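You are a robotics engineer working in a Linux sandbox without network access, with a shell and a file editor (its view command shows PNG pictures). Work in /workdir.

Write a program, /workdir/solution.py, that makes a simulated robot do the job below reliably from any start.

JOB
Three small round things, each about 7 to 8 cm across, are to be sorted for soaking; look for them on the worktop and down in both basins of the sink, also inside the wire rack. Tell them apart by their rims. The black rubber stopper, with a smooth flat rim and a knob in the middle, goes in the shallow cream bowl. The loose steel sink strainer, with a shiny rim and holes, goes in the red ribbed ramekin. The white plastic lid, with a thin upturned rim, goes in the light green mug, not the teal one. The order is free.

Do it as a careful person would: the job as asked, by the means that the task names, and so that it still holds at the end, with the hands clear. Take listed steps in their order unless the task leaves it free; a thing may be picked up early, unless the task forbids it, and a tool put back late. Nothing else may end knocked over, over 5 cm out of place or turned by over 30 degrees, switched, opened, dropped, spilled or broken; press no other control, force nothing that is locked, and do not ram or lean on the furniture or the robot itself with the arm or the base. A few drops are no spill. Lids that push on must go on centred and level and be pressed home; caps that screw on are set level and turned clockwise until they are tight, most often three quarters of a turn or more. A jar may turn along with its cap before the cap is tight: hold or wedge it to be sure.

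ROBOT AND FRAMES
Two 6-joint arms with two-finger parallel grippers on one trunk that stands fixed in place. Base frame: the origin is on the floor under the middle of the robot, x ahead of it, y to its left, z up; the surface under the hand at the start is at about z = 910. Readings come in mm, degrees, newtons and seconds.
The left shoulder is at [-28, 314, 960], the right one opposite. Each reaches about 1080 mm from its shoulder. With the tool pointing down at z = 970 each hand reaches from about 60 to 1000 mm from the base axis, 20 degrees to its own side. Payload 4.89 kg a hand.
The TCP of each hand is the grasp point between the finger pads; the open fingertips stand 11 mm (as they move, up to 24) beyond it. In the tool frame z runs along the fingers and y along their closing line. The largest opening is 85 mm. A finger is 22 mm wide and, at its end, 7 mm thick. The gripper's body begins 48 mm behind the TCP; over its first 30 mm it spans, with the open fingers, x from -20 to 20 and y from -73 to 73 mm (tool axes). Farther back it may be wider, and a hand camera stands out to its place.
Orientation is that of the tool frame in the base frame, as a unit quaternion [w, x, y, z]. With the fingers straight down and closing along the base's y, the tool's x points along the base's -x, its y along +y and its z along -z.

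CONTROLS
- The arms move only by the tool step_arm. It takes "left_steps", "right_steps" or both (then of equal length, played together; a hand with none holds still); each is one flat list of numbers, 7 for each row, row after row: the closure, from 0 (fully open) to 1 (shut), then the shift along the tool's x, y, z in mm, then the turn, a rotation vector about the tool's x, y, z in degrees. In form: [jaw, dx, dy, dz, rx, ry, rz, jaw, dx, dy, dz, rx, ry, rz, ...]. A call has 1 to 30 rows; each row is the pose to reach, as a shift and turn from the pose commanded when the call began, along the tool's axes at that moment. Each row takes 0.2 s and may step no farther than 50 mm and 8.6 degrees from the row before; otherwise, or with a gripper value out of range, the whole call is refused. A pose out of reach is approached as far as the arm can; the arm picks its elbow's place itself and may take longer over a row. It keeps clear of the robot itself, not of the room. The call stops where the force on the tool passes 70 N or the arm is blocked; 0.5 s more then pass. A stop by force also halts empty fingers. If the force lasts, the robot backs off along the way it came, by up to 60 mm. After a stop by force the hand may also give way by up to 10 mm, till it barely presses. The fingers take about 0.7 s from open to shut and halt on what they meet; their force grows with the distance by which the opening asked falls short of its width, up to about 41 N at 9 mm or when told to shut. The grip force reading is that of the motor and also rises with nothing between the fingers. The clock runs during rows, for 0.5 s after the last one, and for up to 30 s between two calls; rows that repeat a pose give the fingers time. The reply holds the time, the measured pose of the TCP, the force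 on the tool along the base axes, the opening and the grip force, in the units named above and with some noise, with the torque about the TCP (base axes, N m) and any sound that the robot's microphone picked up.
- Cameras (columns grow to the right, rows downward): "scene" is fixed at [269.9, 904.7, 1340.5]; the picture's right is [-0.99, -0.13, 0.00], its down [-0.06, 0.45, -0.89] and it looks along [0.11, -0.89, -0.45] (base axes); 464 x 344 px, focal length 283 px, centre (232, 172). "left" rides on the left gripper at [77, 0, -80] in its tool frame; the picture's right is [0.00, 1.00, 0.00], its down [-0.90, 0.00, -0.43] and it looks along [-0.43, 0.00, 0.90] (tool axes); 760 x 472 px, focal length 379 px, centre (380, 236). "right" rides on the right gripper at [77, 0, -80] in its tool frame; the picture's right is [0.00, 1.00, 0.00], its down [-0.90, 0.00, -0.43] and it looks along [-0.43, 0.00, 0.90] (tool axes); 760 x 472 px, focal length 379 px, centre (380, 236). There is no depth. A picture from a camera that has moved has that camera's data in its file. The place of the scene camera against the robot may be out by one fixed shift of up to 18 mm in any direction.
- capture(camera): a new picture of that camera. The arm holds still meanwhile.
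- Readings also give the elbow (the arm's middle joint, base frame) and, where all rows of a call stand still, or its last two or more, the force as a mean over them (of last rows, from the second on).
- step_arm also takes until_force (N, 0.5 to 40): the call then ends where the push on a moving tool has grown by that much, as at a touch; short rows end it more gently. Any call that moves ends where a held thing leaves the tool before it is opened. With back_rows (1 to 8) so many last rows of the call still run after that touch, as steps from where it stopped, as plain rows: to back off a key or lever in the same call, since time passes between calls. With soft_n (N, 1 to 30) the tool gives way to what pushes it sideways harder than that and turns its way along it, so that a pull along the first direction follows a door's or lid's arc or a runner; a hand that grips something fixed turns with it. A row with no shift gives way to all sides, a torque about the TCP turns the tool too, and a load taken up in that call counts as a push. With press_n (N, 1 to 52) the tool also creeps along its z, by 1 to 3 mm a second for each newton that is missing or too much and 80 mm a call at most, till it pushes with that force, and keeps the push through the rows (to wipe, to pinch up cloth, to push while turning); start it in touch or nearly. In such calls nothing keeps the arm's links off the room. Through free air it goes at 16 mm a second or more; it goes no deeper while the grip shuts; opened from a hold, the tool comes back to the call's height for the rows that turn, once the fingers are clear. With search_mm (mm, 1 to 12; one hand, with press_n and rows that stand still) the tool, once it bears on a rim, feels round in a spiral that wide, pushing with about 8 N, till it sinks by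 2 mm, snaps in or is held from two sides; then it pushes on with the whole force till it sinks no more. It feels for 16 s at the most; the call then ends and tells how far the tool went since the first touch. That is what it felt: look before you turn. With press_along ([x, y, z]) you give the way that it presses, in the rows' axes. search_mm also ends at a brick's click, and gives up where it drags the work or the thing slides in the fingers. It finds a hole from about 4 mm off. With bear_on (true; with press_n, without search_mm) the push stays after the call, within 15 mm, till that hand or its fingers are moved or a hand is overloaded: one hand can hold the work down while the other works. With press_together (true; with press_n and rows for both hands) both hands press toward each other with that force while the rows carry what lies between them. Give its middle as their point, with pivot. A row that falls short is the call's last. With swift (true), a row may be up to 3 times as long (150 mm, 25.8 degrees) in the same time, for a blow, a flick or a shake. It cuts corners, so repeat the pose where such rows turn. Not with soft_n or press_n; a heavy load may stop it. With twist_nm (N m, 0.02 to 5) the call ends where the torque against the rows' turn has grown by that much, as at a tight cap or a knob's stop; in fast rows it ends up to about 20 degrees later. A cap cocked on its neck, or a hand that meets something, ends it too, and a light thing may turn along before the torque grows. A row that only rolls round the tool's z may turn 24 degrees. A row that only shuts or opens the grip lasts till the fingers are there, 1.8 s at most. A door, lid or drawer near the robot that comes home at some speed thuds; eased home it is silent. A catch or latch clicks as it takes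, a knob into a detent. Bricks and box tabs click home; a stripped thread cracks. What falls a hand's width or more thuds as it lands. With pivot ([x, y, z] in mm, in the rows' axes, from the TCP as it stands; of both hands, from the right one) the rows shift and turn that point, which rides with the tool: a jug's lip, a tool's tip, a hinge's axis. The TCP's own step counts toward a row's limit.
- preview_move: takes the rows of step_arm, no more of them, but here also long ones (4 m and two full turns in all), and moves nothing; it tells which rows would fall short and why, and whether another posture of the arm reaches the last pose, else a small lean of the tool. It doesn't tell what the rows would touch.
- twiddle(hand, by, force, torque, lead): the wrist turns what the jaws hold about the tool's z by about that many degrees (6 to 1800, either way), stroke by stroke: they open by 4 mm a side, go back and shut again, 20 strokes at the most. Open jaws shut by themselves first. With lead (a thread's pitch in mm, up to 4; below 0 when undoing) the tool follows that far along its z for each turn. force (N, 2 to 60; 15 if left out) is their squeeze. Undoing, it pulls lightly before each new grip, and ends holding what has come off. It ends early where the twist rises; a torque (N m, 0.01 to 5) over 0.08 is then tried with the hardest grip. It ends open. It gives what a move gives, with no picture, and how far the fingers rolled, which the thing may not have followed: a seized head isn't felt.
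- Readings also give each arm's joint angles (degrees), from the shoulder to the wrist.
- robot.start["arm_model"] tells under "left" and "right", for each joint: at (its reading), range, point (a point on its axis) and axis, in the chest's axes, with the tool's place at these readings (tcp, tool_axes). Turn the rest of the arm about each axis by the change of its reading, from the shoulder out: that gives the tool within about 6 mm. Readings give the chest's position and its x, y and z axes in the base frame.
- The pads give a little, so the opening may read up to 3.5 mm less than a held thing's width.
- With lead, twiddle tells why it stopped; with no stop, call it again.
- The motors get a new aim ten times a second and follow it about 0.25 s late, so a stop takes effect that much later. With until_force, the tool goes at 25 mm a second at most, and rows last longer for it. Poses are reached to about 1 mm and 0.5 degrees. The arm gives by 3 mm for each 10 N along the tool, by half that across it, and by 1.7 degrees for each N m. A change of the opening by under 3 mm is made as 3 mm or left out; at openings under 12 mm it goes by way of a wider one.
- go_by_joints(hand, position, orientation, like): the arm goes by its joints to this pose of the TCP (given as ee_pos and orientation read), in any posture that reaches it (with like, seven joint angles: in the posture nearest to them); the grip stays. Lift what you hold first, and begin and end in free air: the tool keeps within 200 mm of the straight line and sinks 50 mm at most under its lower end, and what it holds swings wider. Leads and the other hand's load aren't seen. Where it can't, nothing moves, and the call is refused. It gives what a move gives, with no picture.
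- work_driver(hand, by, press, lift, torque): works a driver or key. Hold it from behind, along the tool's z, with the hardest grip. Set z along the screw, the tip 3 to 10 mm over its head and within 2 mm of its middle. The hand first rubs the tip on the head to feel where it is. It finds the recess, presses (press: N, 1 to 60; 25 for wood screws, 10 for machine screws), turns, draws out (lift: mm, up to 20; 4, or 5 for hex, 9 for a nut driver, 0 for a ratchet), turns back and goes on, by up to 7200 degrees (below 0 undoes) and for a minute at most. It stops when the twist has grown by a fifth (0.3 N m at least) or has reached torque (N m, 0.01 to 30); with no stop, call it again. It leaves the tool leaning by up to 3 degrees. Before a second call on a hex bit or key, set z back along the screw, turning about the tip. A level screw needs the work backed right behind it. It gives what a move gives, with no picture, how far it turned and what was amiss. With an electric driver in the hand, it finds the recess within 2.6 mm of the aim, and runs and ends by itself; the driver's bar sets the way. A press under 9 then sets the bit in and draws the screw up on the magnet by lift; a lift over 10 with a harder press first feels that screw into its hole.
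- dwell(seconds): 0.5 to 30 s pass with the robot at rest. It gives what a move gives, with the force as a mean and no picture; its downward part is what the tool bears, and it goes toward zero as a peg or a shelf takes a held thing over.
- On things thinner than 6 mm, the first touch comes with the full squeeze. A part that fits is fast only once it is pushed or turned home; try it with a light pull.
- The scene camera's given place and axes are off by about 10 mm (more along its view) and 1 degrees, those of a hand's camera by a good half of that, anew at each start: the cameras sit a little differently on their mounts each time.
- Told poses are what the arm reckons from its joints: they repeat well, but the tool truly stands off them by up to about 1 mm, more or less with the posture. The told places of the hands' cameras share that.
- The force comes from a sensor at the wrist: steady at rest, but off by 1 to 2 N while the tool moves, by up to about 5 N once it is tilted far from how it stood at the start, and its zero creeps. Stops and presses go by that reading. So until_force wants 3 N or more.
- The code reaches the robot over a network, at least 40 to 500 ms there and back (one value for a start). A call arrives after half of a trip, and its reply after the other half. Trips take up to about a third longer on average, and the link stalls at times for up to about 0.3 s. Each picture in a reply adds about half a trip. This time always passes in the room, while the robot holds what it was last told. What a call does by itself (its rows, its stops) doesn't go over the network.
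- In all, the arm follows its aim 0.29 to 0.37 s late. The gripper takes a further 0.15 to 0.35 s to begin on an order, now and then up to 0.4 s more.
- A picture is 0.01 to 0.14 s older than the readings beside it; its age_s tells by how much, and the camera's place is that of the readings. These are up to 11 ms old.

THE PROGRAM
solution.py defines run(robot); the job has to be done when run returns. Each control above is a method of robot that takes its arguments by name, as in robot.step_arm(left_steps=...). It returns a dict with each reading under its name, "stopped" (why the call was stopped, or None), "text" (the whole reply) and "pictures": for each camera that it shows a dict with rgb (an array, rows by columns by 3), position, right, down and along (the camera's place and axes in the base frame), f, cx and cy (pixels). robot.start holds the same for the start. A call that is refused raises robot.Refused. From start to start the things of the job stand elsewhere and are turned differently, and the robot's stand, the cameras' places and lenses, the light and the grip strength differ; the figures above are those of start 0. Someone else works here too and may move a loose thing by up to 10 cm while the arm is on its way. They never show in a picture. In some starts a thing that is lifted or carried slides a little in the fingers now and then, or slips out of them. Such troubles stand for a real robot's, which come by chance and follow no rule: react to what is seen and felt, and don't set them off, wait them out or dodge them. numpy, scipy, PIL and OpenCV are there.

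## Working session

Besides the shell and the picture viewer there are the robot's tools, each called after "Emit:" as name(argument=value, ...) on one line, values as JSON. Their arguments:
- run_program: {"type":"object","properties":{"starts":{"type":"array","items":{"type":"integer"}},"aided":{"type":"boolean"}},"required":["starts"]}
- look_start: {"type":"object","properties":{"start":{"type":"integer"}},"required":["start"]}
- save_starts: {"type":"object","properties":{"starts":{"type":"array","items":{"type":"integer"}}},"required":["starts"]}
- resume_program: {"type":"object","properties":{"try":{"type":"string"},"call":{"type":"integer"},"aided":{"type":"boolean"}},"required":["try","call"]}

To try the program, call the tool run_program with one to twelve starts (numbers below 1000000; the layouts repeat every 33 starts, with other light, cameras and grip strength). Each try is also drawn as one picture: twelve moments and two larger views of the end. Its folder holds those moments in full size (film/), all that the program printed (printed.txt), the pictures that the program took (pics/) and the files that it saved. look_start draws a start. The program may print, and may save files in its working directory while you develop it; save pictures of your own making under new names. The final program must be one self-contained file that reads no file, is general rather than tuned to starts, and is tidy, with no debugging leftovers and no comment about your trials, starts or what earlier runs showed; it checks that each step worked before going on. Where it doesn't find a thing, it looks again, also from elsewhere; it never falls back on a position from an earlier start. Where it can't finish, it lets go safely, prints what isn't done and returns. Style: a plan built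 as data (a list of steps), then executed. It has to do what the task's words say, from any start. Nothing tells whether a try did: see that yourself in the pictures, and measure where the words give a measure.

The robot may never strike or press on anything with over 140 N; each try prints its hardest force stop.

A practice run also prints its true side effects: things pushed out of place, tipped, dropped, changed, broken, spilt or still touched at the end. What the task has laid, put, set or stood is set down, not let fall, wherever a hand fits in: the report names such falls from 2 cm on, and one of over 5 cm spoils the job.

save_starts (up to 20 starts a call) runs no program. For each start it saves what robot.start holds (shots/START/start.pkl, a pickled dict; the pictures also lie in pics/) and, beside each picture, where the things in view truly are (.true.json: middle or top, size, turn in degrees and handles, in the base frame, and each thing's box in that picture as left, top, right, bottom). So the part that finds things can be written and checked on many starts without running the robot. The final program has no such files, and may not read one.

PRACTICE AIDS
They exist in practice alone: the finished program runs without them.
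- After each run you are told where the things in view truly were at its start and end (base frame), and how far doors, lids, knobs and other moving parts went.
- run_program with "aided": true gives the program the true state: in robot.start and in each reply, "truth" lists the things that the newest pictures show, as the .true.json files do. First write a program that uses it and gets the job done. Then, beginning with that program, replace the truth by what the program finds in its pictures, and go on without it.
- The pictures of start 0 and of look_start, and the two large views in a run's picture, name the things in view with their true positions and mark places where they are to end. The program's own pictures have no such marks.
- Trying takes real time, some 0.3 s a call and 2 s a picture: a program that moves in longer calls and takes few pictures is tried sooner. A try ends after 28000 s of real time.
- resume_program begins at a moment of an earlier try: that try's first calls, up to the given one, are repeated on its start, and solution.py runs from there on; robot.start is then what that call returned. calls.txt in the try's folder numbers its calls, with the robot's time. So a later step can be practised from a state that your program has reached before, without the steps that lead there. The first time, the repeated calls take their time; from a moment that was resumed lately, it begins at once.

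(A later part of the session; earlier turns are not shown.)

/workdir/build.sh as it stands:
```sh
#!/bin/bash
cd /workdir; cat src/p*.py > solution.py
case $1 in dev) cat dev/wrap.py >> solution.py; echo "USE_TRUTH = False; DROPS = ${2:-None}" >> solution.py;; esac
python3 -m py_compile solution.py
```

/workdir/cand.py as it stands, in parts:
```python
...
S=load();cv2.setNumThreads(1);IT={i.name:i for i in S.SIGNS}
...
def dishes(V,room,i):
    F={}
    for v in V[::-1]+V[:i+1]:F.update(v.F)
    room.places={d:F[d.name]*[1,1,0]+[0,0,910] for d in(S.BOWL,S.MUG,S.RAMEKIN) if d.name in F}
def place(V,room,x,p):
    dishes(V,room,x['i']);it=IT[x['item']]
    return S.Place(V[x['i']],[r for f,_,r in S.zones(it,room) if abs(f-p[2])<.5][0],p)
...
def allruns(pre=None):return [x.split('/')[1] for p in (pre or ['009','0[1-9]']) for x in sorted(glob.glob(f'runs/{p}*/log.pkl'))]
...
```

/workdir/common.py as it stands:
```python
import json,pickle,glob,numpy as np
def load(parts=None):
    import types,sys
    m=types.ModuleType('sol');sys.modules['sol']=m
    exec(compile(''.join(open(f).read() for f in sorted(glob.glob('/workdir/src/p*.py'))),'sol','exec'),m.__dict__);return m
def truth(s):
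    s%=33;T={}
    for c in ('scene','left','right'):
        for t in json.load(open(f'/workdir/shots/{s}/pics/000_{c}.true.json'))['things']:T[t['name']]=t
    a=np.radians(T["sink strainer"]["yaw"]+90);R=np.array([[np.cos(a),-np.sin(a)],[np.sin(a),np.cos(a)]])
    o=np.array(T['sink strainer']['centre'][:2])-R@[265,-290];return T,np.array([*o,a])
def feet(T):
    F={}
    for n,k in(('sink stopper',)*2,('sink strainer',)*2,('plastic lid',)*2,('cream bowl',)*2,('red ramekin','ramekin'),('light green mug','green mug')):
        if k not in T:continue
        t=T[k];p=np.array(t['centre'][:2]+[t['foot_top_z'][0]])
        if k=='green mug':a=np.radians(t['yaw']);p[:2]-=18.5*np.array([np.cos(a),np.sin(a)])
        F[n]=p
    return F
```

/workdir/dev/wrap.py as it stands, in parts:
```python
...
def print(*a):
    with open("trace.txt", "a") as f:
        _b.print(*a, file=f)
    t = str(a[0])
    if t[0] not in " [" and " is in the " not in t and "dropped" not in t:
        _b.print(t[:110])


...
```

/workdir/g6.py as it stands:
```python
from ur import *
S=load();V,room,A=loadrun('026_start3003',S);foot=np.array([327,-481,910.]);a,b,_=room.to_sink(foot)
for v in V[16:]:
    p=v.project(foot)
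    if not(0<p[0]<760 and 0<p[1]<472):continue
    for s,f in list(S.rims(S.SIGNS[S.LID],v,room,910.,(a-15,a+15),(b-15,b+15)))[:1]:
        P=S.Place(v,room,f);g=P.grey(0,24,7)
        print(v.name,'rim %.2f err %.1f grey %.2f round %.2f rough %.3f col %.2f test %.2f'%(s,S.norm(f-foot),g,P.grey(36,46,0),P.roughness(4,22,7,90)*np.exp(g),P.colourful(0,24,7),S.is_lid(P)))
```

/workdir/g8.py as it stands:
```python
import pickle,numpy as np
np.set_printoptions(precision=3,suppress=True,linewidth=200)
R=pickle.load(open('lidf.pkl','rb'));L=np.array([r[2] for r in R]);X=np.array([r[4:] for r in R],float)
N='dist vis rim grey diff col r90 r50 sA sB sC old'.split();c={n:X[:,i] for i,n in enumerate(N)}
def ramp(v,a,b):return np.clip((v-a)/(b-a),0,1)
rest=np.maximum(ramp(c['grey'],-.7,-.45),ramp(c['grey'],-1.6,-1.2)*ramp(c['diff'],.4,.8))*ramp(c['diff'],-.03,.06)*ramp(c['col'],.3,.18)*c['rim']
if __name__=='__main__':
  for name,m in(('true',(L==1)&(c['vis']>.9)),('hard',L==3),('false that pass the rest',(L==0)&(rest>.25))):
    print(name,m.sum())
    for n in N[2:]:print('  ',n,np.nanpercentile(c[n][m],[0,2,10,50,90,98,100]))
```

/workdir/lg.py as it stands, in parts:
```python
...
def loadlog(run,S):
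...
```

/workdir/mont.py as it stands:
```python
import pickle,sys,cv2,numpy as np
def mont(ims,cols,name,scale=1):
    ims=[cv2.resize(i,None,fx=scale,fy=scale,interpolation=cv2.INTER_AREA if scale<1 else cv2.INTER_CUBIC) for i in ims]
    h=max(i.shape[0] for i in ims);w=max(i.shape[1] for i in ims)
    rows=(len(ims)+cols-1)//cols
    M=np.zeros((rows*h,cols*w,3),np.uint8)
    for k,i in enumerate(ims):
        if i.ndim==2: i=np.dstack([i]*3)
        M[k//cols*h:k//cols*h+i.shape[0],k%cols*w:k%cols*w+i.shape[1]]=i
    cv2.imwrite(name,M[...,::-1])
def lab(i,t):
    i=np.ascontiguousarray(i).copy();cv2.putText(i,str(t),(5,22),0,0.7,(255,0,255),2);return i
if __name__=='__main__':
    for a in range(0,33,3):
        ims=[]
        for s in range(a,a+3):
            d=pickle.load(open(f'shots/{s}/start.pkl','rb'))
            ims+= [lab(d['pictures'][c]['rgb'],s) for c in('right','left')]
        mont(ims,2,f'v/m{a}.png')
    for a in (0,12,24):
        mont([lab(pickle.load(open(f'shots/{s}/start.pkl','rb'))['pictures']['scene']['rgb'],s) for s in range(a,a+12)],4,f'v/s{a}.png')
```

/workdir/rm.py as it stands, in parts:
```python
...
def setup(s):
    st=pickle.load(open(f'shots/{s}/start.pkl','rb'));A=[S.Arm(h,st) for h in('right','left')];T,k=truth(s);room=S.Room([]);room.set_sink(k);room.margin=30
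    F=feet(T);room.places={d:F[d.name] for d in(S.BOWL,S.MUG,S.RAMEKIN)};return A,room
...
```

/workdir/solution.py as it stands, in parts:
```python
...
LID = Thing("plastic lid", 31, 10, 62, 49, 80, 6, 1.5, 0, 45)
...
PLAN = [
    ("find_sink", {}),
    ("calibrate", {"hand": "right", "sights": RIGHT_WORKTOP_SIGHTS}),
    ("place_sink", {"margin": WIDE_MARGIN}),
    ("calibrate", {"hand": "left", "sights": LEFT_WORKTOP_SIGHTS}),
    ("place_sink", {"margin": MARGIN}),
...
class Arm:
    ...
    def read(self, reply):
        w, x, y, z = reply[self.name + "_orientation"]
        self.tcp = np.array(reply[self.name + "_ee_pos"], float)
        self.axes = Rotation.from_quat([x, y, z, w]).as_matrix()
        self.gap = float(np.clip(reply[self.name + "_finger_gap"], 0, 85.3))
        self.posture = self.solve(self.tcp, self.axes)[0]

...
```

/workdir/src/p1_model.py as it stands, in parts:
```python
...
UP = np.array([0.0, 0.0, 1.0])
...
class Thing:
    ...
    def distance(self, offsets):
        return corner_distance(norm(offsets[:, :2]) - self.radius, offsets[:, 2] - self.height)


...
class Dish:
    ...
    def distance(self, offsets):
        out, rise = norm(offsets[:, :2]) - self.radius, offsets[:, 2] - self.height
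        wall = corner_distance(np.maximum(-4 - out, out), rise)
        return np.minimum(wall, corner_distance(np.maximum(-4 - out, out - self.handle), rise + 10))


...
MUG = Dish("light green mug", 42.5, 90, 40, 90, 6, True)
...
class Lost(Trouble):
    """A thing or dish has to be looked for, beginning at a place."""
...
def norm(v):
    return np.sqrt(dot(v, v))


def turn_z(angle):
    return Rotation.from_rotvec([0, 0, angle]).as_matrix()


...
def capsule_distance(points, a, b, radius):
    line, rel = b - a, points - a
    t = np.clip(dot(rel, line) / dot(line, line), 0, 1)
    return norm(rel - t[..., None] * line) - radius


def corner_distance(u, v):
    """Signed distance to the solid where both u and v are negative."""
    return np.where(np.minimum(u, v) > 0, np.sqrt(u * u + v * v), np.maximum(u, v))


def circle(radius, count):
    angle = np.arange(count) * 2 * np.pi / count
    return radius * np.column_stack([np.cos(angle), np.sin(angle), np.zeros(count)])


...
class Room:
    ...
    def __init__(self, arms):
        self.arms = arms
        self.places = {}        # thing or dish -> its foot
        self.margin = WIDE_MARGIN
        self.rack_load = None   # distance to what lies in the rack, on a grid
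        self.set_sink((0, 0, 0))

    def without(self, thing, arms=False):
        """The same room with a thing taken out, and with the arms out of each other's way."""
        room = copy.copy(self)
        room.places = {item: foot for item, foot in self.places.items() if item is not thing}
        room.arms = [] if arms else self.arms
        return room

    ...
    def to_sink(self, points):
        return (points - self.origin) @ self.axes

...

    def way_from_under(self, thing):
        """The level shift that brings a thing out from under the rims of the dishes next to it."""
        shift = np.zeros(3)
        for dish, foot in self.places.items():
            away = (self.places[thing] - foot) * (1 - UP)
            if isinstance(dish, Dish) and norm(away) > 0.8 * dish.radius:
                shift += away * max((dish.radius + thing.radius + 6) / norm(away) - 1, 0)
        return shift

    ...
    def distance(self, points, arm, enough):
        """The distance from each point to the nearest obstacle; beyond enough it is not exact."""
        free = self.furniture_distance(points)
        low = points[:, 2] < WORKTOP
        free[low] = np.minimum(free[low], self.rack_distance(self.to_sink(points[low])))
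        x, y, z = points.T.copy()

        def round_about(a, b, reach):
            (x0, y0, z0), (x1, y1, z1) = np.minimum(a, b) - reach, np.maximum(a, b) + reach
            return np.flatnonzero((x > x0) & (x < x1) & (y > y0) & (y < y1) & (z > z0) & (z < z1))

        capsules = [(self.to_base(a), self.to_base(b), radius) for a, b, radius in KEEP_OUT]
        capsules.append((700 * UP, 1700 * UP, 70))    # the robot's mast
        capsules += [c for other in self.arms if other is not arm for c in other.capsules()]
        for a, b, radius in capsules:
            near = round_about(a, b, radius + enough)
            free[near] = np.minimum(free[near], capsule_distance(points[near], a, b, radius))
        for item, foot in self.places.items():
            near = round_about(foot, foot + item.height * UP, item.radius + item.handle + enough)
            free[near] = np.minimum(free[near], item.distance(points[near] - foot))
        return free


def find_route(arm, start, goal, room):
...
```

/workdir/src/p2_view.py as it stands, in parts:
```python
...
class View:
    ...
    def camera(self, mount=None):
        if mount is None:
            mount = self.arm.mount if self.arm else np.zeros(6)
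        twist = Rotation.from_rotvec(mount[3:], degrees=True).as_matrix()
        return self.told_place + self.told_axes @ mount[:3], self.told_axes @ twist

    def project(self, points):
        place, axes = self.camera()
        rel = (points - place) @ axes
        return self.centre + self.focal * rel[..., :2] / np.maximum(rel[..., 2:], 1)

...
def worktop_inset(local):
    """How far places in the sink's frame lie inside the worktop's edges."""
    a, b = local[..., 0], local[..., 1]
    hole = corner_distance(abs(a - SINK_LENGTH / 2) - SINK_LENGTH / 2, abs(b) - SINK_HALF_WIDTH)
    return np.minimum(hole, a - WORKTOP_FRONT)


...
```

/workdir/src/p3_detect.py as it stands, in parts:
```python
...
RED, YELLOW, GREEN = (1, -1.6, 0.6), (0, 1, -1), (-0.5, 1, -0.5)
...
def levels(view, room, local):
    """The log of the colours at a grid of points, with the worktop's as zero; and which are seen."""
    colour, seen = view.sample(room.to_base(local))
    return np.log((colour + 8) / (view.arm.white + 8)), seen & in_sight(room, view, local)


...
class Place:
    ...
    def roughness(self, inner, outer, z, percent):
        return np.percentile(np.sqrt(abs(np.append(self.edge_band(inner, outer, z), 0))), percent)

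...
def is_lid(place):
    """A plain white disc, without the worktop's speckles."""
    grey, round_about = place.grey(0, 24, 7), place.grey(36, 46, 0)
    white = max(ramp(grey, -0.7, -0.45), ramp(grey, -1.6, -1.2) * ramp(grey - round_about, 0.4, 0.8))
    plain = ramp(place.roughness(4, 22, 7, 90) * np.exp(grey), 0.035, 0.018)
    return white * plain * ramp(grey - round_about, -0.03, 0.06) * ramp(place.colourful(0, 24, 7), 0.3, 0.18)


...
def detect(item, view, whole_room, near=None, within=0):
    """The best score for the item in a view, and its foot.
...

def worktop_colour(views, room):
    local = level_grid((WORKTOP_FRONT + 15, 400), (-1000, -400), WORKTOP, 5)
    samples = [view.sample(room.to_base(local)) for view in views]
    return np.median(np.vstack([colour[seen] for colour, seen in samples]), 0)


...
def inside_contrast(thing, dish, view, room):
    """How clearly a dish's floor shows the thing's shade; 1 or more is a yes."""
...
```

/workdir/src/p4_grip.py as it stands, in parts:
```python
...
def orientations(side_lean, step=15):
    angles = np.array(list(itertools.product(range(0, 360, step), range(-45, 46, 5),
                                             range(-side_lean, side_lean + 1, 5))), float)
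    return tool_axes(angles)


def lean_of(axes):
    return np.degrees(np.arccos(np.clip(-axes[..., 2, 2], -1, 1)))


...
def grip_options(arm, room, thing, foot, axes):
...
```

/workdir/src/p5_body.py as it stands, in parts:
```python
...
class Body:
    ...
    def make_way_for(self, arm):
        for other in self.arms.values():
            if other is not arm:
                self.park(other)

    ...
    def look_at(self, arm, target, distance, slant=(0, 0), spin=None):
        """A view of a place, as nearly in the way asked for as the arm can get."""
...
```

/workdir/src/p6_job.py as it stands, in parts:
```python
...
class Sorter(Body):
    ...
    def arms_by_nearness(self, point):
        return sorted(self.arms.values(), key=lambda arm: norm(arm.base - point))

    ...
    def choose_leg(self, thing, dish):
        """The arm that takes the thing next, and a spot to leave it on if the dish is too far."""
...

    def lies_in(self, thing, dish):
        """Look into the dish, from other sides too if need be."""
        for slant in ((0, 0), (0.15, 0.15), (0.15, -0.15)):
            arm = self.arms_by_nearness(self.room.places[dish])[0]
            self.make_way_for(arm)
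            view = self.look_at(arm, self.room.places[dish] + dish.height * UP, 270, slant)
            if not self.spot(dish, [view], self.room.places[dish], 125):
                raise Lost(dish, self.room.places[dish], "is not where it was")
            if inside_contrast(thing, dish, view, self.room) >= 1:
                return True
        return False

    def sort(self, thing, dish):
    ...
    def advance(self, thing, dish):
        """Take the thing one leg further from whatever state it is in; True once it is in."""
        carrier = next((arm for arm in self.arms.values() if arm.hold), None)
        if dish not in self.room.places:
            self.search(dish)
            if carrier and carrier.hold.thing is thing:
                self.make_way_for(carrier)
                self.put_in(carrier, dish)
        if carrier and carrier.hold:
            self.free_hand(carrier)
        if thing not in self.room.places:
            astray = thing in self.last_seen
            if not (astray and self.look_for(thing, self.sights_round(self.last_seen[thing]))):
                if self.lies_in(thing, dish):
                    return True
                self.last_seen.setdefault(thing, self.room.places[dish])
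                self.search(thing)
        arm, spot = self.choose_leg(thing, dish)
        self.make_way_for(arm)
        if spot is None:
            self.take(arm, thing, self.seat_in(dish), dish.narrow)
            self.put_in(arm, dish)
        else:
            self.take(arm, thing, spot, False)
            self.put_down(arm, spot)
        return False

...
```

```bash
cd /workdir && cat > g9.py <<'E'
from g8 import *
old=ramp(c['r90'],.035,.018)
rules={'old':old}
for k in(.75,.85):
  for hi,lo in((.1,.05),(.15,.08)):rules[f'{k} {hi}']=np.maximum(old,k*ramp(c['diff'],.1,.25)*ramp(c['r90'],hi,lo))
for n,p in rules.items():
    s=np.nan_to_num(rest*p);F=np.flatnonzero(L==0);F=F[np.argsort(-s[F])]
    print(n,'true',(s[(L==1)&(c['vis']>.9)]>=.45).sum(),'part',(s[(L==1)&(c['vis']<=.9)]>=.45).sum(),'hard min',s[L==3].min().round(2),'false',[(s[F]>=t).sum().item() for t in(.45,.35,.265,.225)],s[F[:4]].round(2))
s=np.nan_to_num(rest*rules['0.85 0.1'])
for i in np.flatnonzero((L==1)&(c['vis']>.9)&(s<.45)&(c['dist']<460)):print(R[i][:2],R[i][3].round(),round(s[i],2),X[i][[0,2,3,4,5,6]])
E
python3 g9.py
```

```text
old true 326 part 61 hard min 0.0 false [0, 4, 55, 68] [0.37 0.36 0.35 0.35]
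0.75 0.1 true 326 part 61 hard min 0.5 false [0, 4, 59, 113] [0.37 0.36 0.35 0.35]
0.75 0.15 true 326 part 61 hard min 0.5 false [0, 4, 62, 139] [0.37 0.36 0.35 0.35]
0.85 0.1 true 326 part 61 hard min 0.57 false [0, 6, 94, 129] [0.39 0.39 0.37 0.36]
0.85 0.15 true 326 part 61 hard min 0.57 false [0, 6, 109, 160] [0.39 0.39 0.37 0.36]
('011_start7', 5) [ -24. -407.  910.] 0.14 [394.845   0.378   0.004   0.003   0.004   0.002]
('011_start7', 7) [ -23. -407.  910.] 0.16 [372.286   0.432   0.004   0.003   0.004   0.003]
('012_start19', 6) [  23. -698.  910.] 0.39 [452.167   0.572   0.08    0.031   0.023   0.003]
('012_start4', 6) [ -78. -627.  910.] 0.0 [409.464   0.317   0.047   0.052   0.02    0.053]
('013_start21', 1) [ -12. -613.  910.] 0.43 [431.816   0.688   0.051   0.026   0.113   0.001]
('013_start21', 14) [ -12. -612.  910.] 0.41 [199.428   0.687   0.051   0.024   0.113   0.001]
('013_start23', 5) [ -31. -339.  910.] 0.28 [401.874   0.516   0.03    0.019   0.059   0.001]
('013_start25', 4) [ -38. -401.  910.] 0.22 [437.97    0.538   0.026   0.006   0.055   0.002]
('013_start25', 5) [ -38. -401.  910.] 0.35 [409.87    0.676   0.026   0.017   0.055   0.003]
('013_start25', 7) [ -37. -401.  910.] 0.44 [382.762   0.703   0.025   0.026   0.059   0.003]
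('013_start30', 6) [  34. -678.  910.] 0.39 [427.333   0.524   0.012   0.037   0.016   0.006]
('013_start30', 7) [  35. -675.  910.] 0.29 [422.412   0.523   0.027   0.021   0.059   0.004]
('014_start17', 30) [ 405. -511.  910.] 0.36 [192.818   0.624  -0.3     0.1     0.231   0.006]
('014_start23', 5) [ -32. -339.  910.] 0.29 [401.286   0.539   0.029   0.018   0.055   0.001]
('014_start4', 6) [ -78. -627.  910.] 0.0 [410.741   0.325   0.047   0.05    0.019   0.053]
('014_start7', 5) [ -24. -407.  910.] 0.14 [394.582   0.382   0.004   0.003   0.004   0.002]
('014_start7', 7) [ -24. -407.  910.] 0.15 [372.921   0.418   0.003   0.001   0.004   0.003]
('015_start7', 5) [ -24. -407.  910.] 0.13 [393.664   0.372   0.004   0.003   0.004   0.002]
('015_start7', 7) [ -24. -407.  910.] 0.16 [371.897   0.448   0.004   0.003   0.004   0.003]
('018_start19', 6) [  23. -698.  910.] 0.4 [451.335   0.593   0.104   0.031   0.02    0.003]
('018_start4', 6) [ -78. -627.  910.] 0.0 [408.733   0.318   0.047   0.054   0.016   0.053]
```

```bash
cd /workdir && python3 - <<'E'
def sub(f,a,b):
    s=open(f).read();assert s.count(a)==1,(f,a,s.count(a));open(f,'w').write(s.replace(a,b))
sub('src/p3_detect.py','''    """A plain white disc, without the worktop's speckles."""
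''','''    """A plain white disc, without the worktop's speckles; in the shade, a shadow may cross it."""
''')
sub('src/p3_detect.py','''    plain = ramp(place.roughness(4, 22, 7, 90) * np.exp(grey), 0.035, 0.018)
    return white''','''    rough = place.roughness(4, 22, 7, 90) * np.exp(grey)
    plain = max(ramp(rough, 0.035, 0.018), 0.8 * ramp(rough, 0.12, 0.06) * ramp(grey - round_about, 0.1, 0.25))
    return white''')
E
python3 g6.py | head -4
./build.sh dev "(5,0,0)" && cat >> solution.py <<'E'
PLAN[:] = [s for s in PLAN if not (s[0] == "sort" and s[1]["thing"] is not LID) and s[0] != "review"]
E
python3 -m py_compile solution.py; tail -3 solution.py
```

```text
058_r rim 0.72 err 1.2 grey -0.23 round -0.79 rough 0.032 col 0.11 test 0.80
061_r rim 0.72 err 1.5 grey -0.17 round -0.73 rough 0.037 col 0.12 test 0.80
070_r rim 0.75 err 1.2 grey -0.10 round -0.65 rough 0.037 col 0.12 test 0.80
073_r rim 0.70 err 1.1 grey -0.22 round -0.78 rough 0.037 col 0.13 test 0.80
                          start={k: v for k, v in robot.start.items() if k != "pictures"}), open("log.pkl", "wb"))
USE_TRUTH = False; DROPS = (5,0,0)
PLAN[:] = [s for s in PLAN if not (s[0] == "sort" and s[1]["thing"] is not LID) and s[0] != "review"]
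```

Emit:
run_program(starts=[3003,4001,4004,4007,4010,4013,4016,4019], aided=true)

```text
start 3003: the program ran to its end; ended at 242 s after 76 calls; force stops 0; side effects: none; picture: runs/027_start3003/film.png
truly, at the start (base frame, mm): sink stopper middle [512.0, 368.0, 650.0], turned -121.0 degrees; cream bowl middle [662.0, -295.0, 932.0], turned -148.0 degrees; sink strainer middle [637.0, -27.0, 671.0], turned -90.0 degrees; ramekin middle [352.0, -557.0, 933.0], turned -38.0 degrees; plastic lid middle [383.0, -438.0, 915.0], turned -111.0 degrees; green mug middle [623.0, -609.0, 955.0], turned 180.0 degrees
truly, at the end (base frame, mm): sink stopper middle [512.0, 368.0, 650.0], turned -121.0 degrees; cream bowl middle [662.0, -295.0, 932.0], turned -148.0 degrees; sink strainer middle [637.0, -27.0, 671.0], turned -90.0 degrees; ramekin middle [352.0, -557.0, 933.0], turned -38.0 degrees; green mug middle [623.0, -609.0, 955.0], turned 179.0 degrees
truly, parts that move: tap lever turns from 0 (shut) to 30 (open) degrees: -0 at the start, -0 to -0 on the way, -0 at the end; temperature collar turns from 0 (shut) to 90 (open) degrees: -0 at the start, -0 to -0 on the way, -0 at the end; tap spout turns from 0 (shut) to 60 (open) degrees: 0 at the start, 0 to 0 on the way, 0 at the end; soap pump slides from 0 (shut) to 13 (open) mm: -0 at the start, -0 to -0 on the way, -0 at the end
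[(True, 1.1, 0)]

start 4001: the program ran to its end; ended at 251 s after 67 calls; force stops 0; side effects: none; picture: runs/027_start4001/film.png
truly, at the start (base frame, mm): sink stopper middle [897.0, 542.0, 650.0], turned -106.0 degrees; cream bowl middle [817.0, -259.0, 932.0], turned -109.0 degrees; sink strainer middle [838.0, 23.0, 671.0], turned -90.0 degrees; ramekin middle [509.0, -339.0, 933.0], turned -86.0 degrees; plastic lid middle [649.0, -116.0, 915.0], turned -68.0 degrees; green mug middle [729.0, -554.0, 955.0], turned 150.0 degrees
truly, at the end (base frame, mm): sink stopper middle [897.0, 542.0, 650.0], turned -106.0 degrees; cream bowl middle [817.0, -259.0, 932.0], turned -109.0 degrees; sink strainer middle [838.0, 23.0, 671.0], turned -90.0 degrees; ramekin middle [509.0, -339.0, 933.0], turned -86.0 degrees; green mug middle [729.0, -554.0, 955.0], turned 150.0 degrees
truly, parts that move: dishwasher program dial turns from 0 (shut) to 240 (open) degrees: 0 at the start, 0 to 0 on the way, 0 at the end; tap lever turns from 0 (shut) to 30 (open) degrees: -0 at the start, -0 to -0 on the way, -0 at the end; temperature collar turns from 0 (shut) to 90 (open) degrees: -0 at the start, -0 to -0 on the way, -0 at the end; tap spout turns from 0 (shut) to 60 (open) degrees: 0 at the start, 0 to 0 on the way, 0 at the end; soap pump slides from 0 (shut) to 13 (open) mm: -0 at the start, -0 to -0 on the way, -0 at the end
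[(True, 1.5, 0)]

start 4004: the program ran to its end; ended at 190 s after 50 calls; force stops 0; side effects: none; picture: runs/027_start4004/film.png
truly, at the start (base frame, mm): sink stopper middle [859.0, 467.0, 650.0], turned 111.0 degrees; cream bowl middle [803.0, -391.0, 932.0], turned 14.0 degrees; sink strainer middle [837.0, -27.0, 671.0], turned -90.0 degrees; ramekin middle [571.0, -407.0, 933.0], turned 30.0 degrees; plastic lid middle [704.0, -172.0, 915.0], turned -176.0 degrees; green mug middle [733.0, -613.0, 955.0], turned 43.0 degrees
truly, at the end (base frame, mm): sink stopper middle [859.0, 467.0, 650.0], turned 111.0 degrees; cream bowl middle [803.0, -391.0, 932.0], turned 14.0 degrees; sink strainer middle [837.0, -27.0, 671.0], turned -90.0 degrees; ramekin middle [571.0, -407.0, 933.0], turned 30.0 degrees; green mug middle [733.0, -613.0, 955.0], turned 43.0 degrees
truly, parts that move: dishwasher program dial turns from 0 (shut) to 240 (open) degrees: 0 at the start, 0 to 0 on the way, 0 at the end; tap lever turns from 0 (shut) to 30 (open) degrees: -0 at the start, -0 to -0 on the way, -0 at the end; temperature collar turns from 0 (shut) to 90 (open) degrees: -0 at the start, -0 to -0 on the way, -0 at the end; tap spout turns from 0 (shut) to 60 (open) degrees: 0 at the start, 0 to 0 on the way, 0 at the end; soap pump slides from 0 (shut) to 13 (open) mm: -0 at the start, -0 to -0 on the way, -0 at the end
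[(True, 1.1, 0)]

start 4007: the program ran to its end; ended at 261 s after 69 calls; force stops 0; side effects: none; picture: runs/027_start4007/film.png
truly, at the start (base frame, mm): sink stopper middle [829.0, 388.0, 650.0], turned 31.0 degrees; cream bowl middle [800.0, -271.0, 932.0], turned -90.0 degrees; sink strainer middle [887.0, -77.0, 671.0], turned -90.0 degrees; ramekin middle [552.0, -517.0, 933.0], turned -178.0 degrees; plastic lid middle [557.0, -234.0, 915.0], turned 105.0 degrees; green mug middle [994.0, -398.0, 955.0], turned -25.0 degrees
truly, at the end (base frame, mm): sink stopper middle [829.0, 388.0, 650.0], turned 31.0 degrees; cream bowl middle [800.0, -271.0, 932.0], turned -90.0 degrees; sink strainer middle [887.0, -77.0, 671.0], turned -90.0 degrees; ramekin middle [552.0, -517.0, 933.0], turned -178.0 degrees; green mug middle [994.0, -398.0, 955.0], turned -25.0 degrees
truly, parts that move: dishwasher power button slides from 0 (shut) to 2 (open) mm: -0 at the start, -0 to -0 on the way, -0 at the end; dishwasher program dial turns from 0 (shut) to 240 (open) degrees: 0 at the start, 0 to 0 on the way, 0 at the end; tap lever turns from 0 (shut) to 30 (open) degrees: -0 at the start, -0 to -0 on the way, -0 at the end; temperature collar turns from 0 (shut) to 90 (open) degrees: -0 at the start, -0 to -0 on the way, -0 at the end; tap spout turns from 0 (shut) to 60 (open) degrees: 0 at the start, 0 to 0 on the way, 0 at the end; soap pump slides from 0 (shut) to 13 (open) mm: -0 at the start, -0 to -0 on the way, -0 at the end; disposer button slides from 0 (shut) to 5 (open) mm: -0 at the start, -0 to -0 on the way, -0 at the end
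[(True, 1.6, 180)]

start 4010: the program ran to its end; ended at 351 s after 118 calls; force stops 0; side effects: none; picture: runs/027_start4010/film.png
truly, at the start (base frame, mm): sink stopper middle [828.0, 832.0, 650.0], turned 75.0 degrees; cream bowl middle [700.0, 28.0, 932.0], turned -90.0 degrees; sink strainer middle [788.0, 223.0, 671.0], turned -90.0 degrees; ramekin middle [559.0, -181.0, 933.0], turned -75.0 degrees; plastic lid middle [481.0, 251.0, 915.0], turned -14.0 degrees; green mug middle [923.0, -149.0, 955.0], turned 11.0 degrees
truly, at the end (base frame, mm): sink stopper middle [828.0, 832.0, 650.0], turned 75.0 degrees; cream bowl middle [700.0, 28.0, 932.0], turned -90.0 degrees; sink strainer middle [788.0, 223.0, 671.0], turned -90.0 degrees; ramekin middle [559.0, -181.0, 933.0], turned -75.0 degrees; green mug middle [923.0, -149.0, 955.0], turned 11.0 degrees
truly, parts that move: disposer button slides from 0 (shut) to 5 (open) mm: -0 at the start, -0 to -0 on the way, -0 at the end; tap lever turns from 0 (shut) to 30 (open) degrees: -0 at the start, -0 to -0 on the way, -0 at the end; tap spout turns from 0 (shut) to 60 (open) degrees: 0 at the start, 0 to 0 on the way, 0 at the end; soap pump slides from 0 (shut) to 13 (open) mm: -0 at the start, -0 to -0 on the way, -0 at the end
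[(True, 1.7, 0)]

start 4013: the program ran to its end; ended at 278 s after 82 calls; force stops 0; side effects: none; picture: runs/027_start4013/film.png
truly, at the start (base frame, mm): sink stopper middle [831.0, 894.0, 650.0], turned -11.0 degrees; cream bowl middle [877.0, 14.0, 932.0], turned -10.0 degrees; sink strainer middle [787.0, 323.0, 671.0], turned -90.0 degrees; ramekin middle [460.0, -126.0, 933.0], turned -1.0 degrees; plastic lid middle [561.0, 181.0, 915.0], turned -154.0 degrees; green mug middle [605.0, -318.0, 955.0], turned -50.0 degrees; dishwasher program dial middle [433.0, -115.0, 777.0], turned to 0.0 degrees (shut 0.0, open 240.0)
truly, at the end (base frame, mm): cream bowl middle [877.0, 14.0, 932.0], turned -10.0 degrees; sink strainer middle [787.0, 323.0, 671.0], turned -90.0 degrees; ramekin middle [460.0, -126.0, 933.0], turned -1.0 degrees; plastic lid middle [593.0, -305.0, 922.0], turned -134.0 degrees; green mug middle [605.0, -318.0, 955.0], turned -50.0 degrees
truly, parts that move: dishwasher program dial turns from 0 (shut) to 240 (open) degrees: 0 at the start, 0 to 0 on the way, 0 at the end; tap lever turns from 0 (shut) to 30 (open) degrees: -0 at the start, -0 to -0 on the way, -0 at the end; temperature collar turns from 0 (shut) to 90 (open) degrees: -0 at the start, -0 to -0 on the way, -0 at the end; tap spout turns from 0 (shut) to 60 (open) degrees: 0 at the start, 0 to 0 on the way, 0 at the end
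[(True, 1.7, 180)]

start 4016: the program ran to its end; ended at 547 s after 168 calls; force stops 0; side effects: jar lid on the floor; picture: runs/027_start4016/film.png
truly, at the start (base frame, mm): sink stopper middle [501.0, 358.0, 650.0], turned 51.0 degrees; cream bowl middle [550.0, -227.0, 932.0], turned -90.0 degrees; sink strainer middle [637.0, -27.0, 671.0], turned -90.0 degrees; ramekin middle [328.0, -473.0, 933.0], turned 101.0 degrees; plastic lid middle [340.0, -74.0, 915.0], turned -58.0 degrees; green mug middle [509.0, -434.0, 955.0], turned 111.0 degrees
truly, at the end (base frame, mm): sink stopper middle [501.0, 358.0, 650.0], turned 51.0 degrees; cream bowl middle [550.0, -227.0, 932.0], turned -90.0 degrees; sink strainer middle [637.0, -27.0, 671.0], turned -90.0 degrees; ramekin middle [328.0, -473.0, 933.0], turned 101.0 degrees; green mug middle [509.0, -434.0, 955.0], turned 111.0 degrees
truly, parts that move: tap lever turns from 0 (shut) to 30 (open) degrees: -0 at the start, -0 to -0 on the way, -0 at the end; temperature collar turns from 0 (shut) to 90 (open) degrees: -0 at the start, -0 to -0 on the way, -0 at the end; tap spout turns from 0 (shut) to 60 (open) degrees: 0 at the start, 0 to 0 on the way, 0 at the end; soap pump slides from 0 (shut) to 13 (open) mm: -0 at the start, -0 to -0 on the way, -0 at the end; disposer button slides from 0 (shut) to 5 (open) mm: -0 at the start, -0 to -0 on the way, -0 at the end; grinding plate turns from 0 (shut) to 360 (open) degrees: 0 at the start, 0 to 0 on the way, 0 at the end
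sort: the plastic lid is nowhere to be seen
the plastic lid is NOT in the light green mug
[(False, 0.3, 180)]

start 4019: the program ran to its end; ended at 366 s after 81 calls; force stops 0; side effects: none; picture: runs/027_start4019/film.png
truly, at the start (base frame, mm): sink stopper middle [640.0, 380.0, 650.0], turned 53.0 degrees; cream bowl middle [676.0, -235.0, 932.0], turned -27.0 degrees; sink strainer middle [687.0, 23.0, 671.0], turned -90.0 degrees; ramekin middle [337.0, -511.0, 933.0], turned 103.0 degrees; plastic lid middle [504.0, -447.0, 915.0], turned -134.0 degrees; green mug middle [666.0, -519.0, 955.0], turned -91.0 degrees; serving spoon middle [511.0, -5.0, 742.0], turned -128.0 degrees
truly, at the end (base frame, mm): sink stopper middle [640.0, 380.0, 650.0], turned 53.0 degrees; cream bowl middle [676.0, -235.0, 932.0], turned -27.0 degrees; sink strainer middle [687.0, 23.0, 671.0], turned -90.0 degrees; ramekin middle [337.0, -511.0, 933.0], turned 103.0 degrees; plastic lid middle [597.0, -476.0, 915.0], turned -124.0 degrees; green mug middle [666.0, -519.0, 955.0], turned -91.0 degrees
truly, parts that move: tap lever turns from 0 (shut) to 30 (open) degrees: -0 at the start, -0 to -0 on the way, -0 at the end; temperature collar turns from 0 (shut) to 90 (open) degrees: -0 at the start, -0 to -0 on the way, -0 at the end; tap spout turns from 0 (shut) to 60 (open) degrees: 0 at the start, 0 to 0 on the way, 0 at the end
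the right hand cannot get at the plastic lid
the plastic lid cannot be reached where it seems to be
the right hand cannot get at the plastic lid
the plastic lid cannot be reached where it seems to be
the right hand cannot get at the plastic lid
the plastic lid cannot be reached where it seems to be
the right hand cannot get at the plastic lid
the plastic lid cannot be reached where it seems to be
the right hand cannot get at the plastic lid
the plastic lid cannot be reached where it seems to be
the right hand cannot get at the plastic lid
the plastic lid cannot be reached where it seems to be
the right hand cannot get at the plastic lid
the plastic lid cannot be reached where it seems to be
the right hand cannot get at the plastic lid
sort: the plastic lid would not go in
the plastic lid is NOT in the light green mug
[]
```

```bash
cd /workdir && ./build.sh; grep -c DROP runs/027*/trace.txt | tr '\n' ' '; echo; grep -A3 DROP runs/027_start4016/trace.txt | cut -c1-170 | tail -8; grep -A14 DROP runs/027_start4019/trace.txt | cut -c1-170 | tail -22; python3 lg.py 027_start4019 14:20
```

```text
runs/027_start3003/trace.txt:3 runs/027_start4001/trace.txt:3 runs/027_start4004/trace.txt:0 runs/027_start4007/trace.txt:3 runs/027_start4010/trace.txt:3 runs/027_start4013/trace.txt:3 runs/027_start4016/trace.txt:2 runs/027_start4019/trace.txt:1 
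[39 t150 cpu1] take ['plastic lid'] right tcp [ 340.7  -75.1 1009.5] lean 0 gap 74.5 F [-0.5, 0.5, -0.2] -> raised
the plastic lid dropped
      pic 15 plastic lid 0.73 [343.6 -80.4 910. ] err [ 1.6 -0.4  0. ] at [ -31. -345.  910.] tilt 0
--
  DROP plastic lid [ 144. -686. 1072.]
[48 t175 cpu0] put_in ['light green mug'] right tcp [ 556.2 -474.8 1109.2] lean 0 gap 74.5 F [-0.7, 0.7, 0.1] -> raised
the plastic lid dropped
[52 t181 cpu3] look_for ['plastic lid']  -> False
  DROP plastic lid [ 208. -801. 1058.]
[40 t154 cpu0] put_in ['light green mug'] right tcp [ 704.4 -511.6 1111.5] lean 0 gap 73.9 F [-0.2, 0.5, -0.5] -> raised
the plastic lid dropped
      pic 15 plastic lid 0.61 [ 596.6 -475.8  910. ] err [-0.4  0.2  0. ] at [ 175. -789.  910.] tilt 0
[42 t157 cpu1] look_for ['plastic lid']  -> True
[42 t157 cpu8] choose_leg ['plastic lid', 'light green mug']  -> ('right', None)
[43 t168 cpu0] set_gap [] right tcp [ 742.4 -550.2 1191.8] lean 16 gap 80.0 F [-0.2, 0.4, 0.1] 
      pic 16 plastic lid 0.95 [ 600.4 -477.6  910. ] err [ 3.4 -1.6  0. ] at [ 175. -789.  910.] tilt 0
[45 t174 cpu1] take ['plastic lid'] right tcp [ 530.  -458.4  996.2] lean 45 gap 80.0 F [1.4, 0.0, 0.3] -> raised
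the right hand cannot get at the plastic lid
[45 t174 cpu6] choose_leg ['plastic lid', 'light green mug']  -> raised
the plastic lid cannot be reached where it seems to be
      pic 17 plastic lid 0.72 [ 596.1 -476.2  910. ] err [-0.9 -0.2  0. ] at [ 175. -789.  910.] tilt 0
[47 t185 cpu2] look_for ['plastic lid']  -> True
[47 t185 cpu9] choose_leg ['plastic lid', 'light green mug']  -> ('right', None)
```

View /workdir/v/a.png

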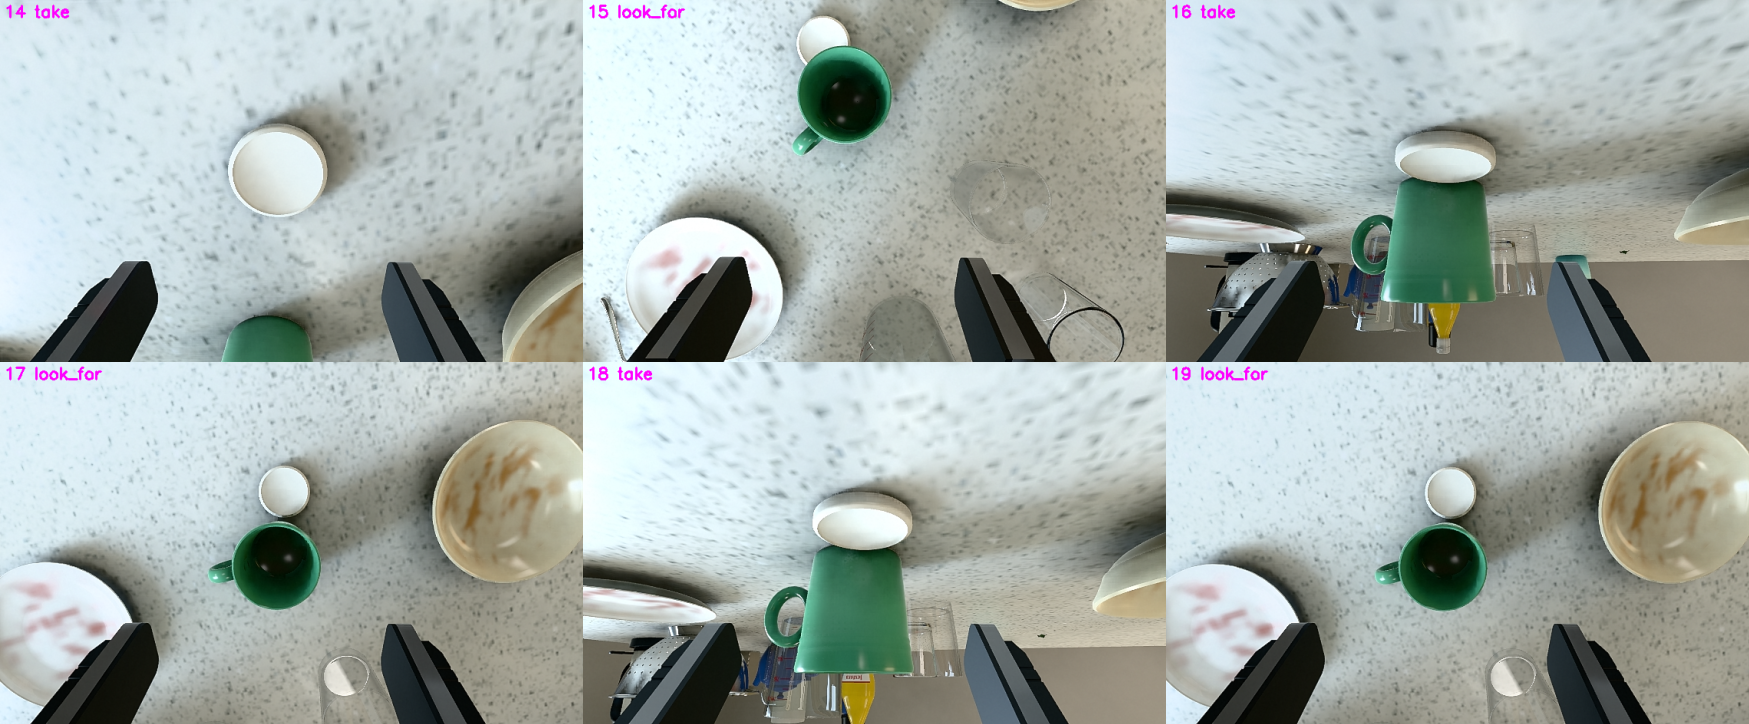

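```bash
cd /workdir && cp -r src dev/src_v027 && python3 - <<'E'
def sub(f,a,b):
    s=open(f).read();assert s.count(a)==1,(f,a,s.count(a));open(f,'w').write(s.replace(a,b))
f='src/p1_model.py'
sub(f,'''        out, rise = norm(offsets[:, :2]) - self.radius, offsets[:, 2] - self.height
        wall = corner_distance(np.maximum(-4 - out, out), rise)
        return np.minimum(wall, corner_distance(np.maximum(-4 - out, out - self.handle), rise + 10))
''','''        out = norm(offsets[:, :2]) - self.radius
        return corner_distance(np.maximum(-4 - out, out), offsets[:, 2] - self.height)
''')
sub(f,'''        self.rack_load = None   # distance to what lies in the rack, on a grid
''','''        self.rack_load = None   # distance to what lies in the rack, on a grid
        self.handle_way = None  # the level direction in which the mug's handle stands out
''')
sub(f,'''    def way_from_under(self, thing):
        """The level shift that brings a thing out from under the rims of the dishes next to it."""
''','''    def handle_distance(self, dish, offsets):
        """The distance to a dish's handle, which counts as all round unless its side is known."""
        out = norm(offsets[..., :2]) - dish.radius
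        ring = corner_distance(np.maximum(-4 - out, out - dish.handle), offsets[..., 2] - dish.height + 10)
        if self.handle_way is None:
            return ring
        along = np.maximum(offsets @ self.handle_way, 0)[..., None] * self.handle_way
        return np.maximum(ring, norm((offsets - along)[..., :2]) - 10)

    def way_from_under(self, thing):
        """The level shift that brings a thing out from under the rims and handles next to it."""
''')
sub(f,'''                shift += away * max((dish.radius + thing.radius + 6) / norm(away) - 1, 0)
''','''                reach = dish.radius + dish.handle * (self.handle_distance(dish, away) < thing.radius)
                shift += away * max((reach + thing.radius + 6) / norm(away) - 1, 0)
''')
sub(f,'''            free[near] = np.minimum(free[near], item.distance(points[near] - foot))
''','''            free[near] = np.minimum(free[near], item.distance(points[near] - foot))
            if item.handle:
                free[near] = np.minimum(free[near], self.handle_distance(item, points[near] - foot))
''')
f='src/p3_detect.py'
sub(f,'''def worktop_colour(views, room):''','''def spot_handle(view, room):
    """The direction of the mug's green handle in a view from above; None unless it is clear."""
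    ways = circle(1, 120)
    loop = circle(22, 16)[[-2, -1, 0, 1, 2, 3], None] + [55, 50, 0]    # outward and upward
    points = room.to_sink(room.places[MUG]) + loop[..., :1] * ways + loop[..., 1:2] * UP
    level, seen = levels(view, room.without(MUG), points)
    green = np.mean(seen * ramp(level @ GREEN, 0.08, 0.2), 0)
    way = green @ ways
    if green.max() < 0.6 or norm(way) < 0.9 * green.sum():
        return None
    return room.axes @ way / norm(way)


def worktop_colour(views, room):''')
f='src/p6_job.py'
sub(f,'''    def lies_in(self, thing, dish):
        """Look into the dish, from other sides too if need be."""
        for slant in ((0, 0), (0.15, 0.15), (0.15, -0.15)):
            arm = self.arms_by_nearness(self.room.places[dish])[0]
            self.make_way_for(arm)
            view = self.look_at(arm, self.room.places[dish] + dish.height * UP, 270, slant)
            if not self.spot(dish, [view], self.room.places[dish], 125):
                raise Lost(dish, self.room.places[dish], "is not where it was")
            if inside_contrast(thing, dish, view, self.room) >= 1:
                return True
        return False
''','''    def views_into(self, dish):
        """Views of a dish from above, then from other sides; each measures its place anew."""
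        for slant in ((0, 0), (0.15, 0.15), (0.15, -0.15)):
            arm = self.arms_by_nearness(self.room.places[dish])[0]
            self.make_way_for(arm)
            view = self.look_at(arm, self.room.places[dish] + dish.height * UP, 270, slant)
            if not self.spot(dish, [view], self.room.places[dish], 125):
                raise Lost(dish, self.room.places[dish], "is not where it was")
            yield view

    def lies_in(self, thing, dish):
        return any(inside_contrast(thing, dish, view, self.room) >= 1 for view in self.views_into(dish))

    def mind_handle(self, thing):
        """If the thing lies close beside the mug, see on which side the handle is."""
        places, self.room.handle_way = self.room.places, None
        if MUG in places and norm(places[MUG] - places[thing]) < MUG.radius + MUG.handle + thing.radius + 15:
            ways = (spot_handle(view, self.room) for view in self.views_into(MUG))
            self.room.handle_way = next((way for way in ways if way is not None), None)
''')
sub(f,'''        arm, spot = self.choose_leg(thing, dish)
''','''        self.mind_handle(thing)
        arm, spot = self.choose_leg(thing, dish)
''')
E
cat > hd.py <<'E'
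from cand import *
def f(r):
    V,room,A,D=loadlog(r,S);out=[]
    for v in V:
        if 'lies_in' not in v.e['stack'] or 'light green mug' not in v.F:continue
        t=v.F['light green mug']
        if S.norm(v.project(t+[0,0,90])-[380,160])>90:continue
        dishes(V,room,v.index);s,p=S.detect(S.MUG,v,room,t,20)
        if p is None:continue
        room.places[S.MUG]=p;w=S.spot_handle(v,room);y=v.T['green mug']['yaw']
        out.append((r,v.index,None if w is None else round(float((np.degrees(np.arctan2(w[1],w[0]))-y+180)%360-180),1),round(float(S.lean_of(v.tool)))))
    return out
if __name__=='__main__':
    R=sum(Pool(2).map(f,allruns(['01','027']),1),[]);E=[x[2] for x in R if x[2] is not None]
    print(len(R),len(E),np.percentile(E,[0,5,50,95,100]));print([x for x in R if x[2] is None or abs(x[2])>5])
E
time python3 hd.py
```

```text
143 120 [-4.8  -1.11 -0.05  1.    5.  ]
[('011_start5', 17, None, 16), ('011_start5', 26, None, 16), ('011_start7', 19, None, 16), ('011_start7', 29, None, 16), ('012_start19', 18, None, 16), ('013_start22', 16, None, 16), ('013_start22', 18, None, 12), ('013_start22', 27, None, 16), ('013_start22', 29, None, 11), ('013_start22', 38, None, 16), ('013_start22', 40, None, 11), ('013_start22', 49, None, 16), ('013_start22', 51, None, 11), ('013_start28', 18, None, 16), ('013_start28', 26, None, 16), ('014_start7', 25, None, 16), ('014_start7', 82, None, 16), ('015_start28', 17, None, 16), ('015_start28', 34, None, 16), ('015_start7', 17, None, 16), ('015_start7', 290, None, 16), ('018_start19', 18, None, 16), ('018_start19', 116, None, 16)]
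real	0m23.241s
user	0m31.075s
sys	0m13.389s
```

```bash
cd /workdir && python3 - <<'E'
def sub(f,a,b):
    s=open(f).read();assert s.count(a)==1,(f,a,s.count(a));open(f,'w').write(s.replace(a,b))
f='src/p3_detect.py'
sub(f,'''    ways = circle(1, 120)
    loop = circle(22, 16)[[-2, -1, 0, 1, 2, 3], None] + [55, 50, 0]    # outward and upward
    points = room.to_sink(room.places[MUG]) + loop[..., :1] * ways + loop[..., 1:2] * UP
    level, seen = levels(view, room.without(MUG), points)
    green = np.mean(seen * ramp(level @ GREEN, 0.08, 0.2), 0)
    way = green @ ways
    if green.max() < 0.6 or norm(way) < 0.9 * green.sum():
        return None
    return room.axes @ way / norm(way)
''','''    foot, ways = room.places[MUG], circle(1, 120)
    loop = circle(22, 16)[[-2, -1, 0, 1, 2, 3], None] + [55, 50, 0]    # outward and upward
    offsets = loop[..., :1] * ways + loop[..., 1:2] * UP
    level, seen = levels(view, room.without(MUG), room.to_sink(foot + offsets))
    rays = view.camera()[0] - foot - offsets
    low, high = (offsets + rays * (z - offsets[..., 2:]) / rays[..., 2:] - z * UP for z in (0, MUG.height))
    seen &= capsule_distance(np.zeros(3), low, high, MUG.radius + 3) > 0    # not in line with the mug itself
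    green = np.mean(seen * ramp(level @ GREEN, 0.08, 0.2), 0)
    way = green @ ways
    return way / norm(way) if green.max() > 0.45 and norm(way) > 0.9 * green.sum() else None
''')
E
python3 hd.py
cat > rm2.py <<'E'
from rm import *
def one(x):
    s,known=x;A,room=setup(s);T,k=truth(s);y=np.radians(T['green mug']['yaw']);way=np.array([np.cos(y),np.sin(y),0]);room.handle_way=way if known else None;out=[]
    for r in(68,80,95,115,135):
        t=''
        for d in S.circle(1,12)@S.turn_z(y).T:
            foot=room.places[S.MUG]+r*d
            if S.worktop_inset(room.to_sink(foot))<10 or any(S.norm(foot-room.places[o])<o.radius+25 for o in(S.BOWL,S.RAMEKIN)):t+=' ';continue
            c=S.grip_options(A[0],room,S.LID,foot,S.orientations(0))[0].min();t+='#' if c==np.inf else '+' if c>70 else '.'
        out.append(t)
    return '|'.join(out)
if __name__=='__main__':
    L=[(s,k) for s in(0,6,10,12,17,19,23,26,29) for k in(0,1)];R=Pool(2).map(one,L)
    for x,r in zip(L,R):print('%2d %d'%x,r)
    print([sum(r.count('#') for r in R[k::2]) for k in(0,1)])
E
python3 rm2.py
```

```text
143 120 [-2.2   -0.815  0.     1.     5.1  ]
[('011_start5', 17, None, 16), ('011_start5', 26, None, 16), ('011_start7', 19, None, 16), ('011_start7', 29, None, 16), ('012_start19', 18, 5.1, 16), ('012_start19', 26, None, 16), ('013_start22', 16, None, 16), ('013_start22', 18, None, 12), ('013_start22', 27, None, 16), ('013_start22', 29, None, 11), ('013_start22', 38, None, 16), ('013_start22', 40, None, 11), ('013_start22', 49, None, 16), ('013_start22', 51, None, 11), ('013_start28', 18, None, 16), ('013_start28', 26, None, 16), ('014_start7', 25, None, 16), ('014_start7', 82, None, 16), ('015_start28', 17, None, 16), ('015_start28', 34, None, 16), ('015_start7', 17, None, 16), ('015_start7',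 290, None, 16), ('018_start19', 18, None, 16), ('018_start19', 116, None, 16)]
 0 0 ###+#####+++|+++.+####+..|.......#+...|.......#....|.......#....
 0 1 ............|............|............|............|.......+....
 6 0 #### #######|###  ++++###|###   ...+##|#++   ....+#|###   .....#
 6 1 ##.. .....+#|#+.  ......#|#..   .....#|+..   ......|+#.   ......
10 0 ############|####+++#++##|###..#  ...#|++...+  ....|......  ....
10 1 #...........|#...........|#.....  ....|......  ....|......  ....
12 0 ############|++++##++++++|....+#......|....##......|....##......
12 1 ............|............|............|.....+......|............
17 0 ############|####++++####|####....####|###.....+###|###......###
17 1 ###.....####|##+.....+###|##.......###|##.......###|#+.......###
19 0 ############|+++######+++|...+####....|....+##+....|.....+#+....
19 1 ....++++....|............|............|............|............
23 0 ############|+++#++++++++|............|........... |..  ....... 
23 1 ............|............|............|........... |..  ....... 
26 0 ############|+++##+++++++|...++.......|...++.......|...##.......
26 1 ............|............|............|............|............
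29 0 ############|####+++++++#|####.......+|+#+.........|+#+.........
29 1 ##+.........|#+..........|+...........|.+..........|............
[203, 40]
```

```bash
cd /workdir && cat > hd2.py <<'E'
from cand import *
ims=[]
for r,i in(('011_start5',17),('011_start7',19),('012_start19',26),('013_start22',16),('013_start22',18),('013_start28',18)):
    V,room,A,D=loadlog(r,S);v=V[i];p=v.project(v.F['light green mug']+[0,0,60]).astype(int)
    ims.append(lab(np.pad(v.rgb,((120,120),(120,120),(0,0)))[p[1]:p[1]+240,p[0]:p[0]+240],r[4:]))
mont(ims,6,'v/a.png',1.1)
E
python3 hd2.py
```

```text
(no output)
```

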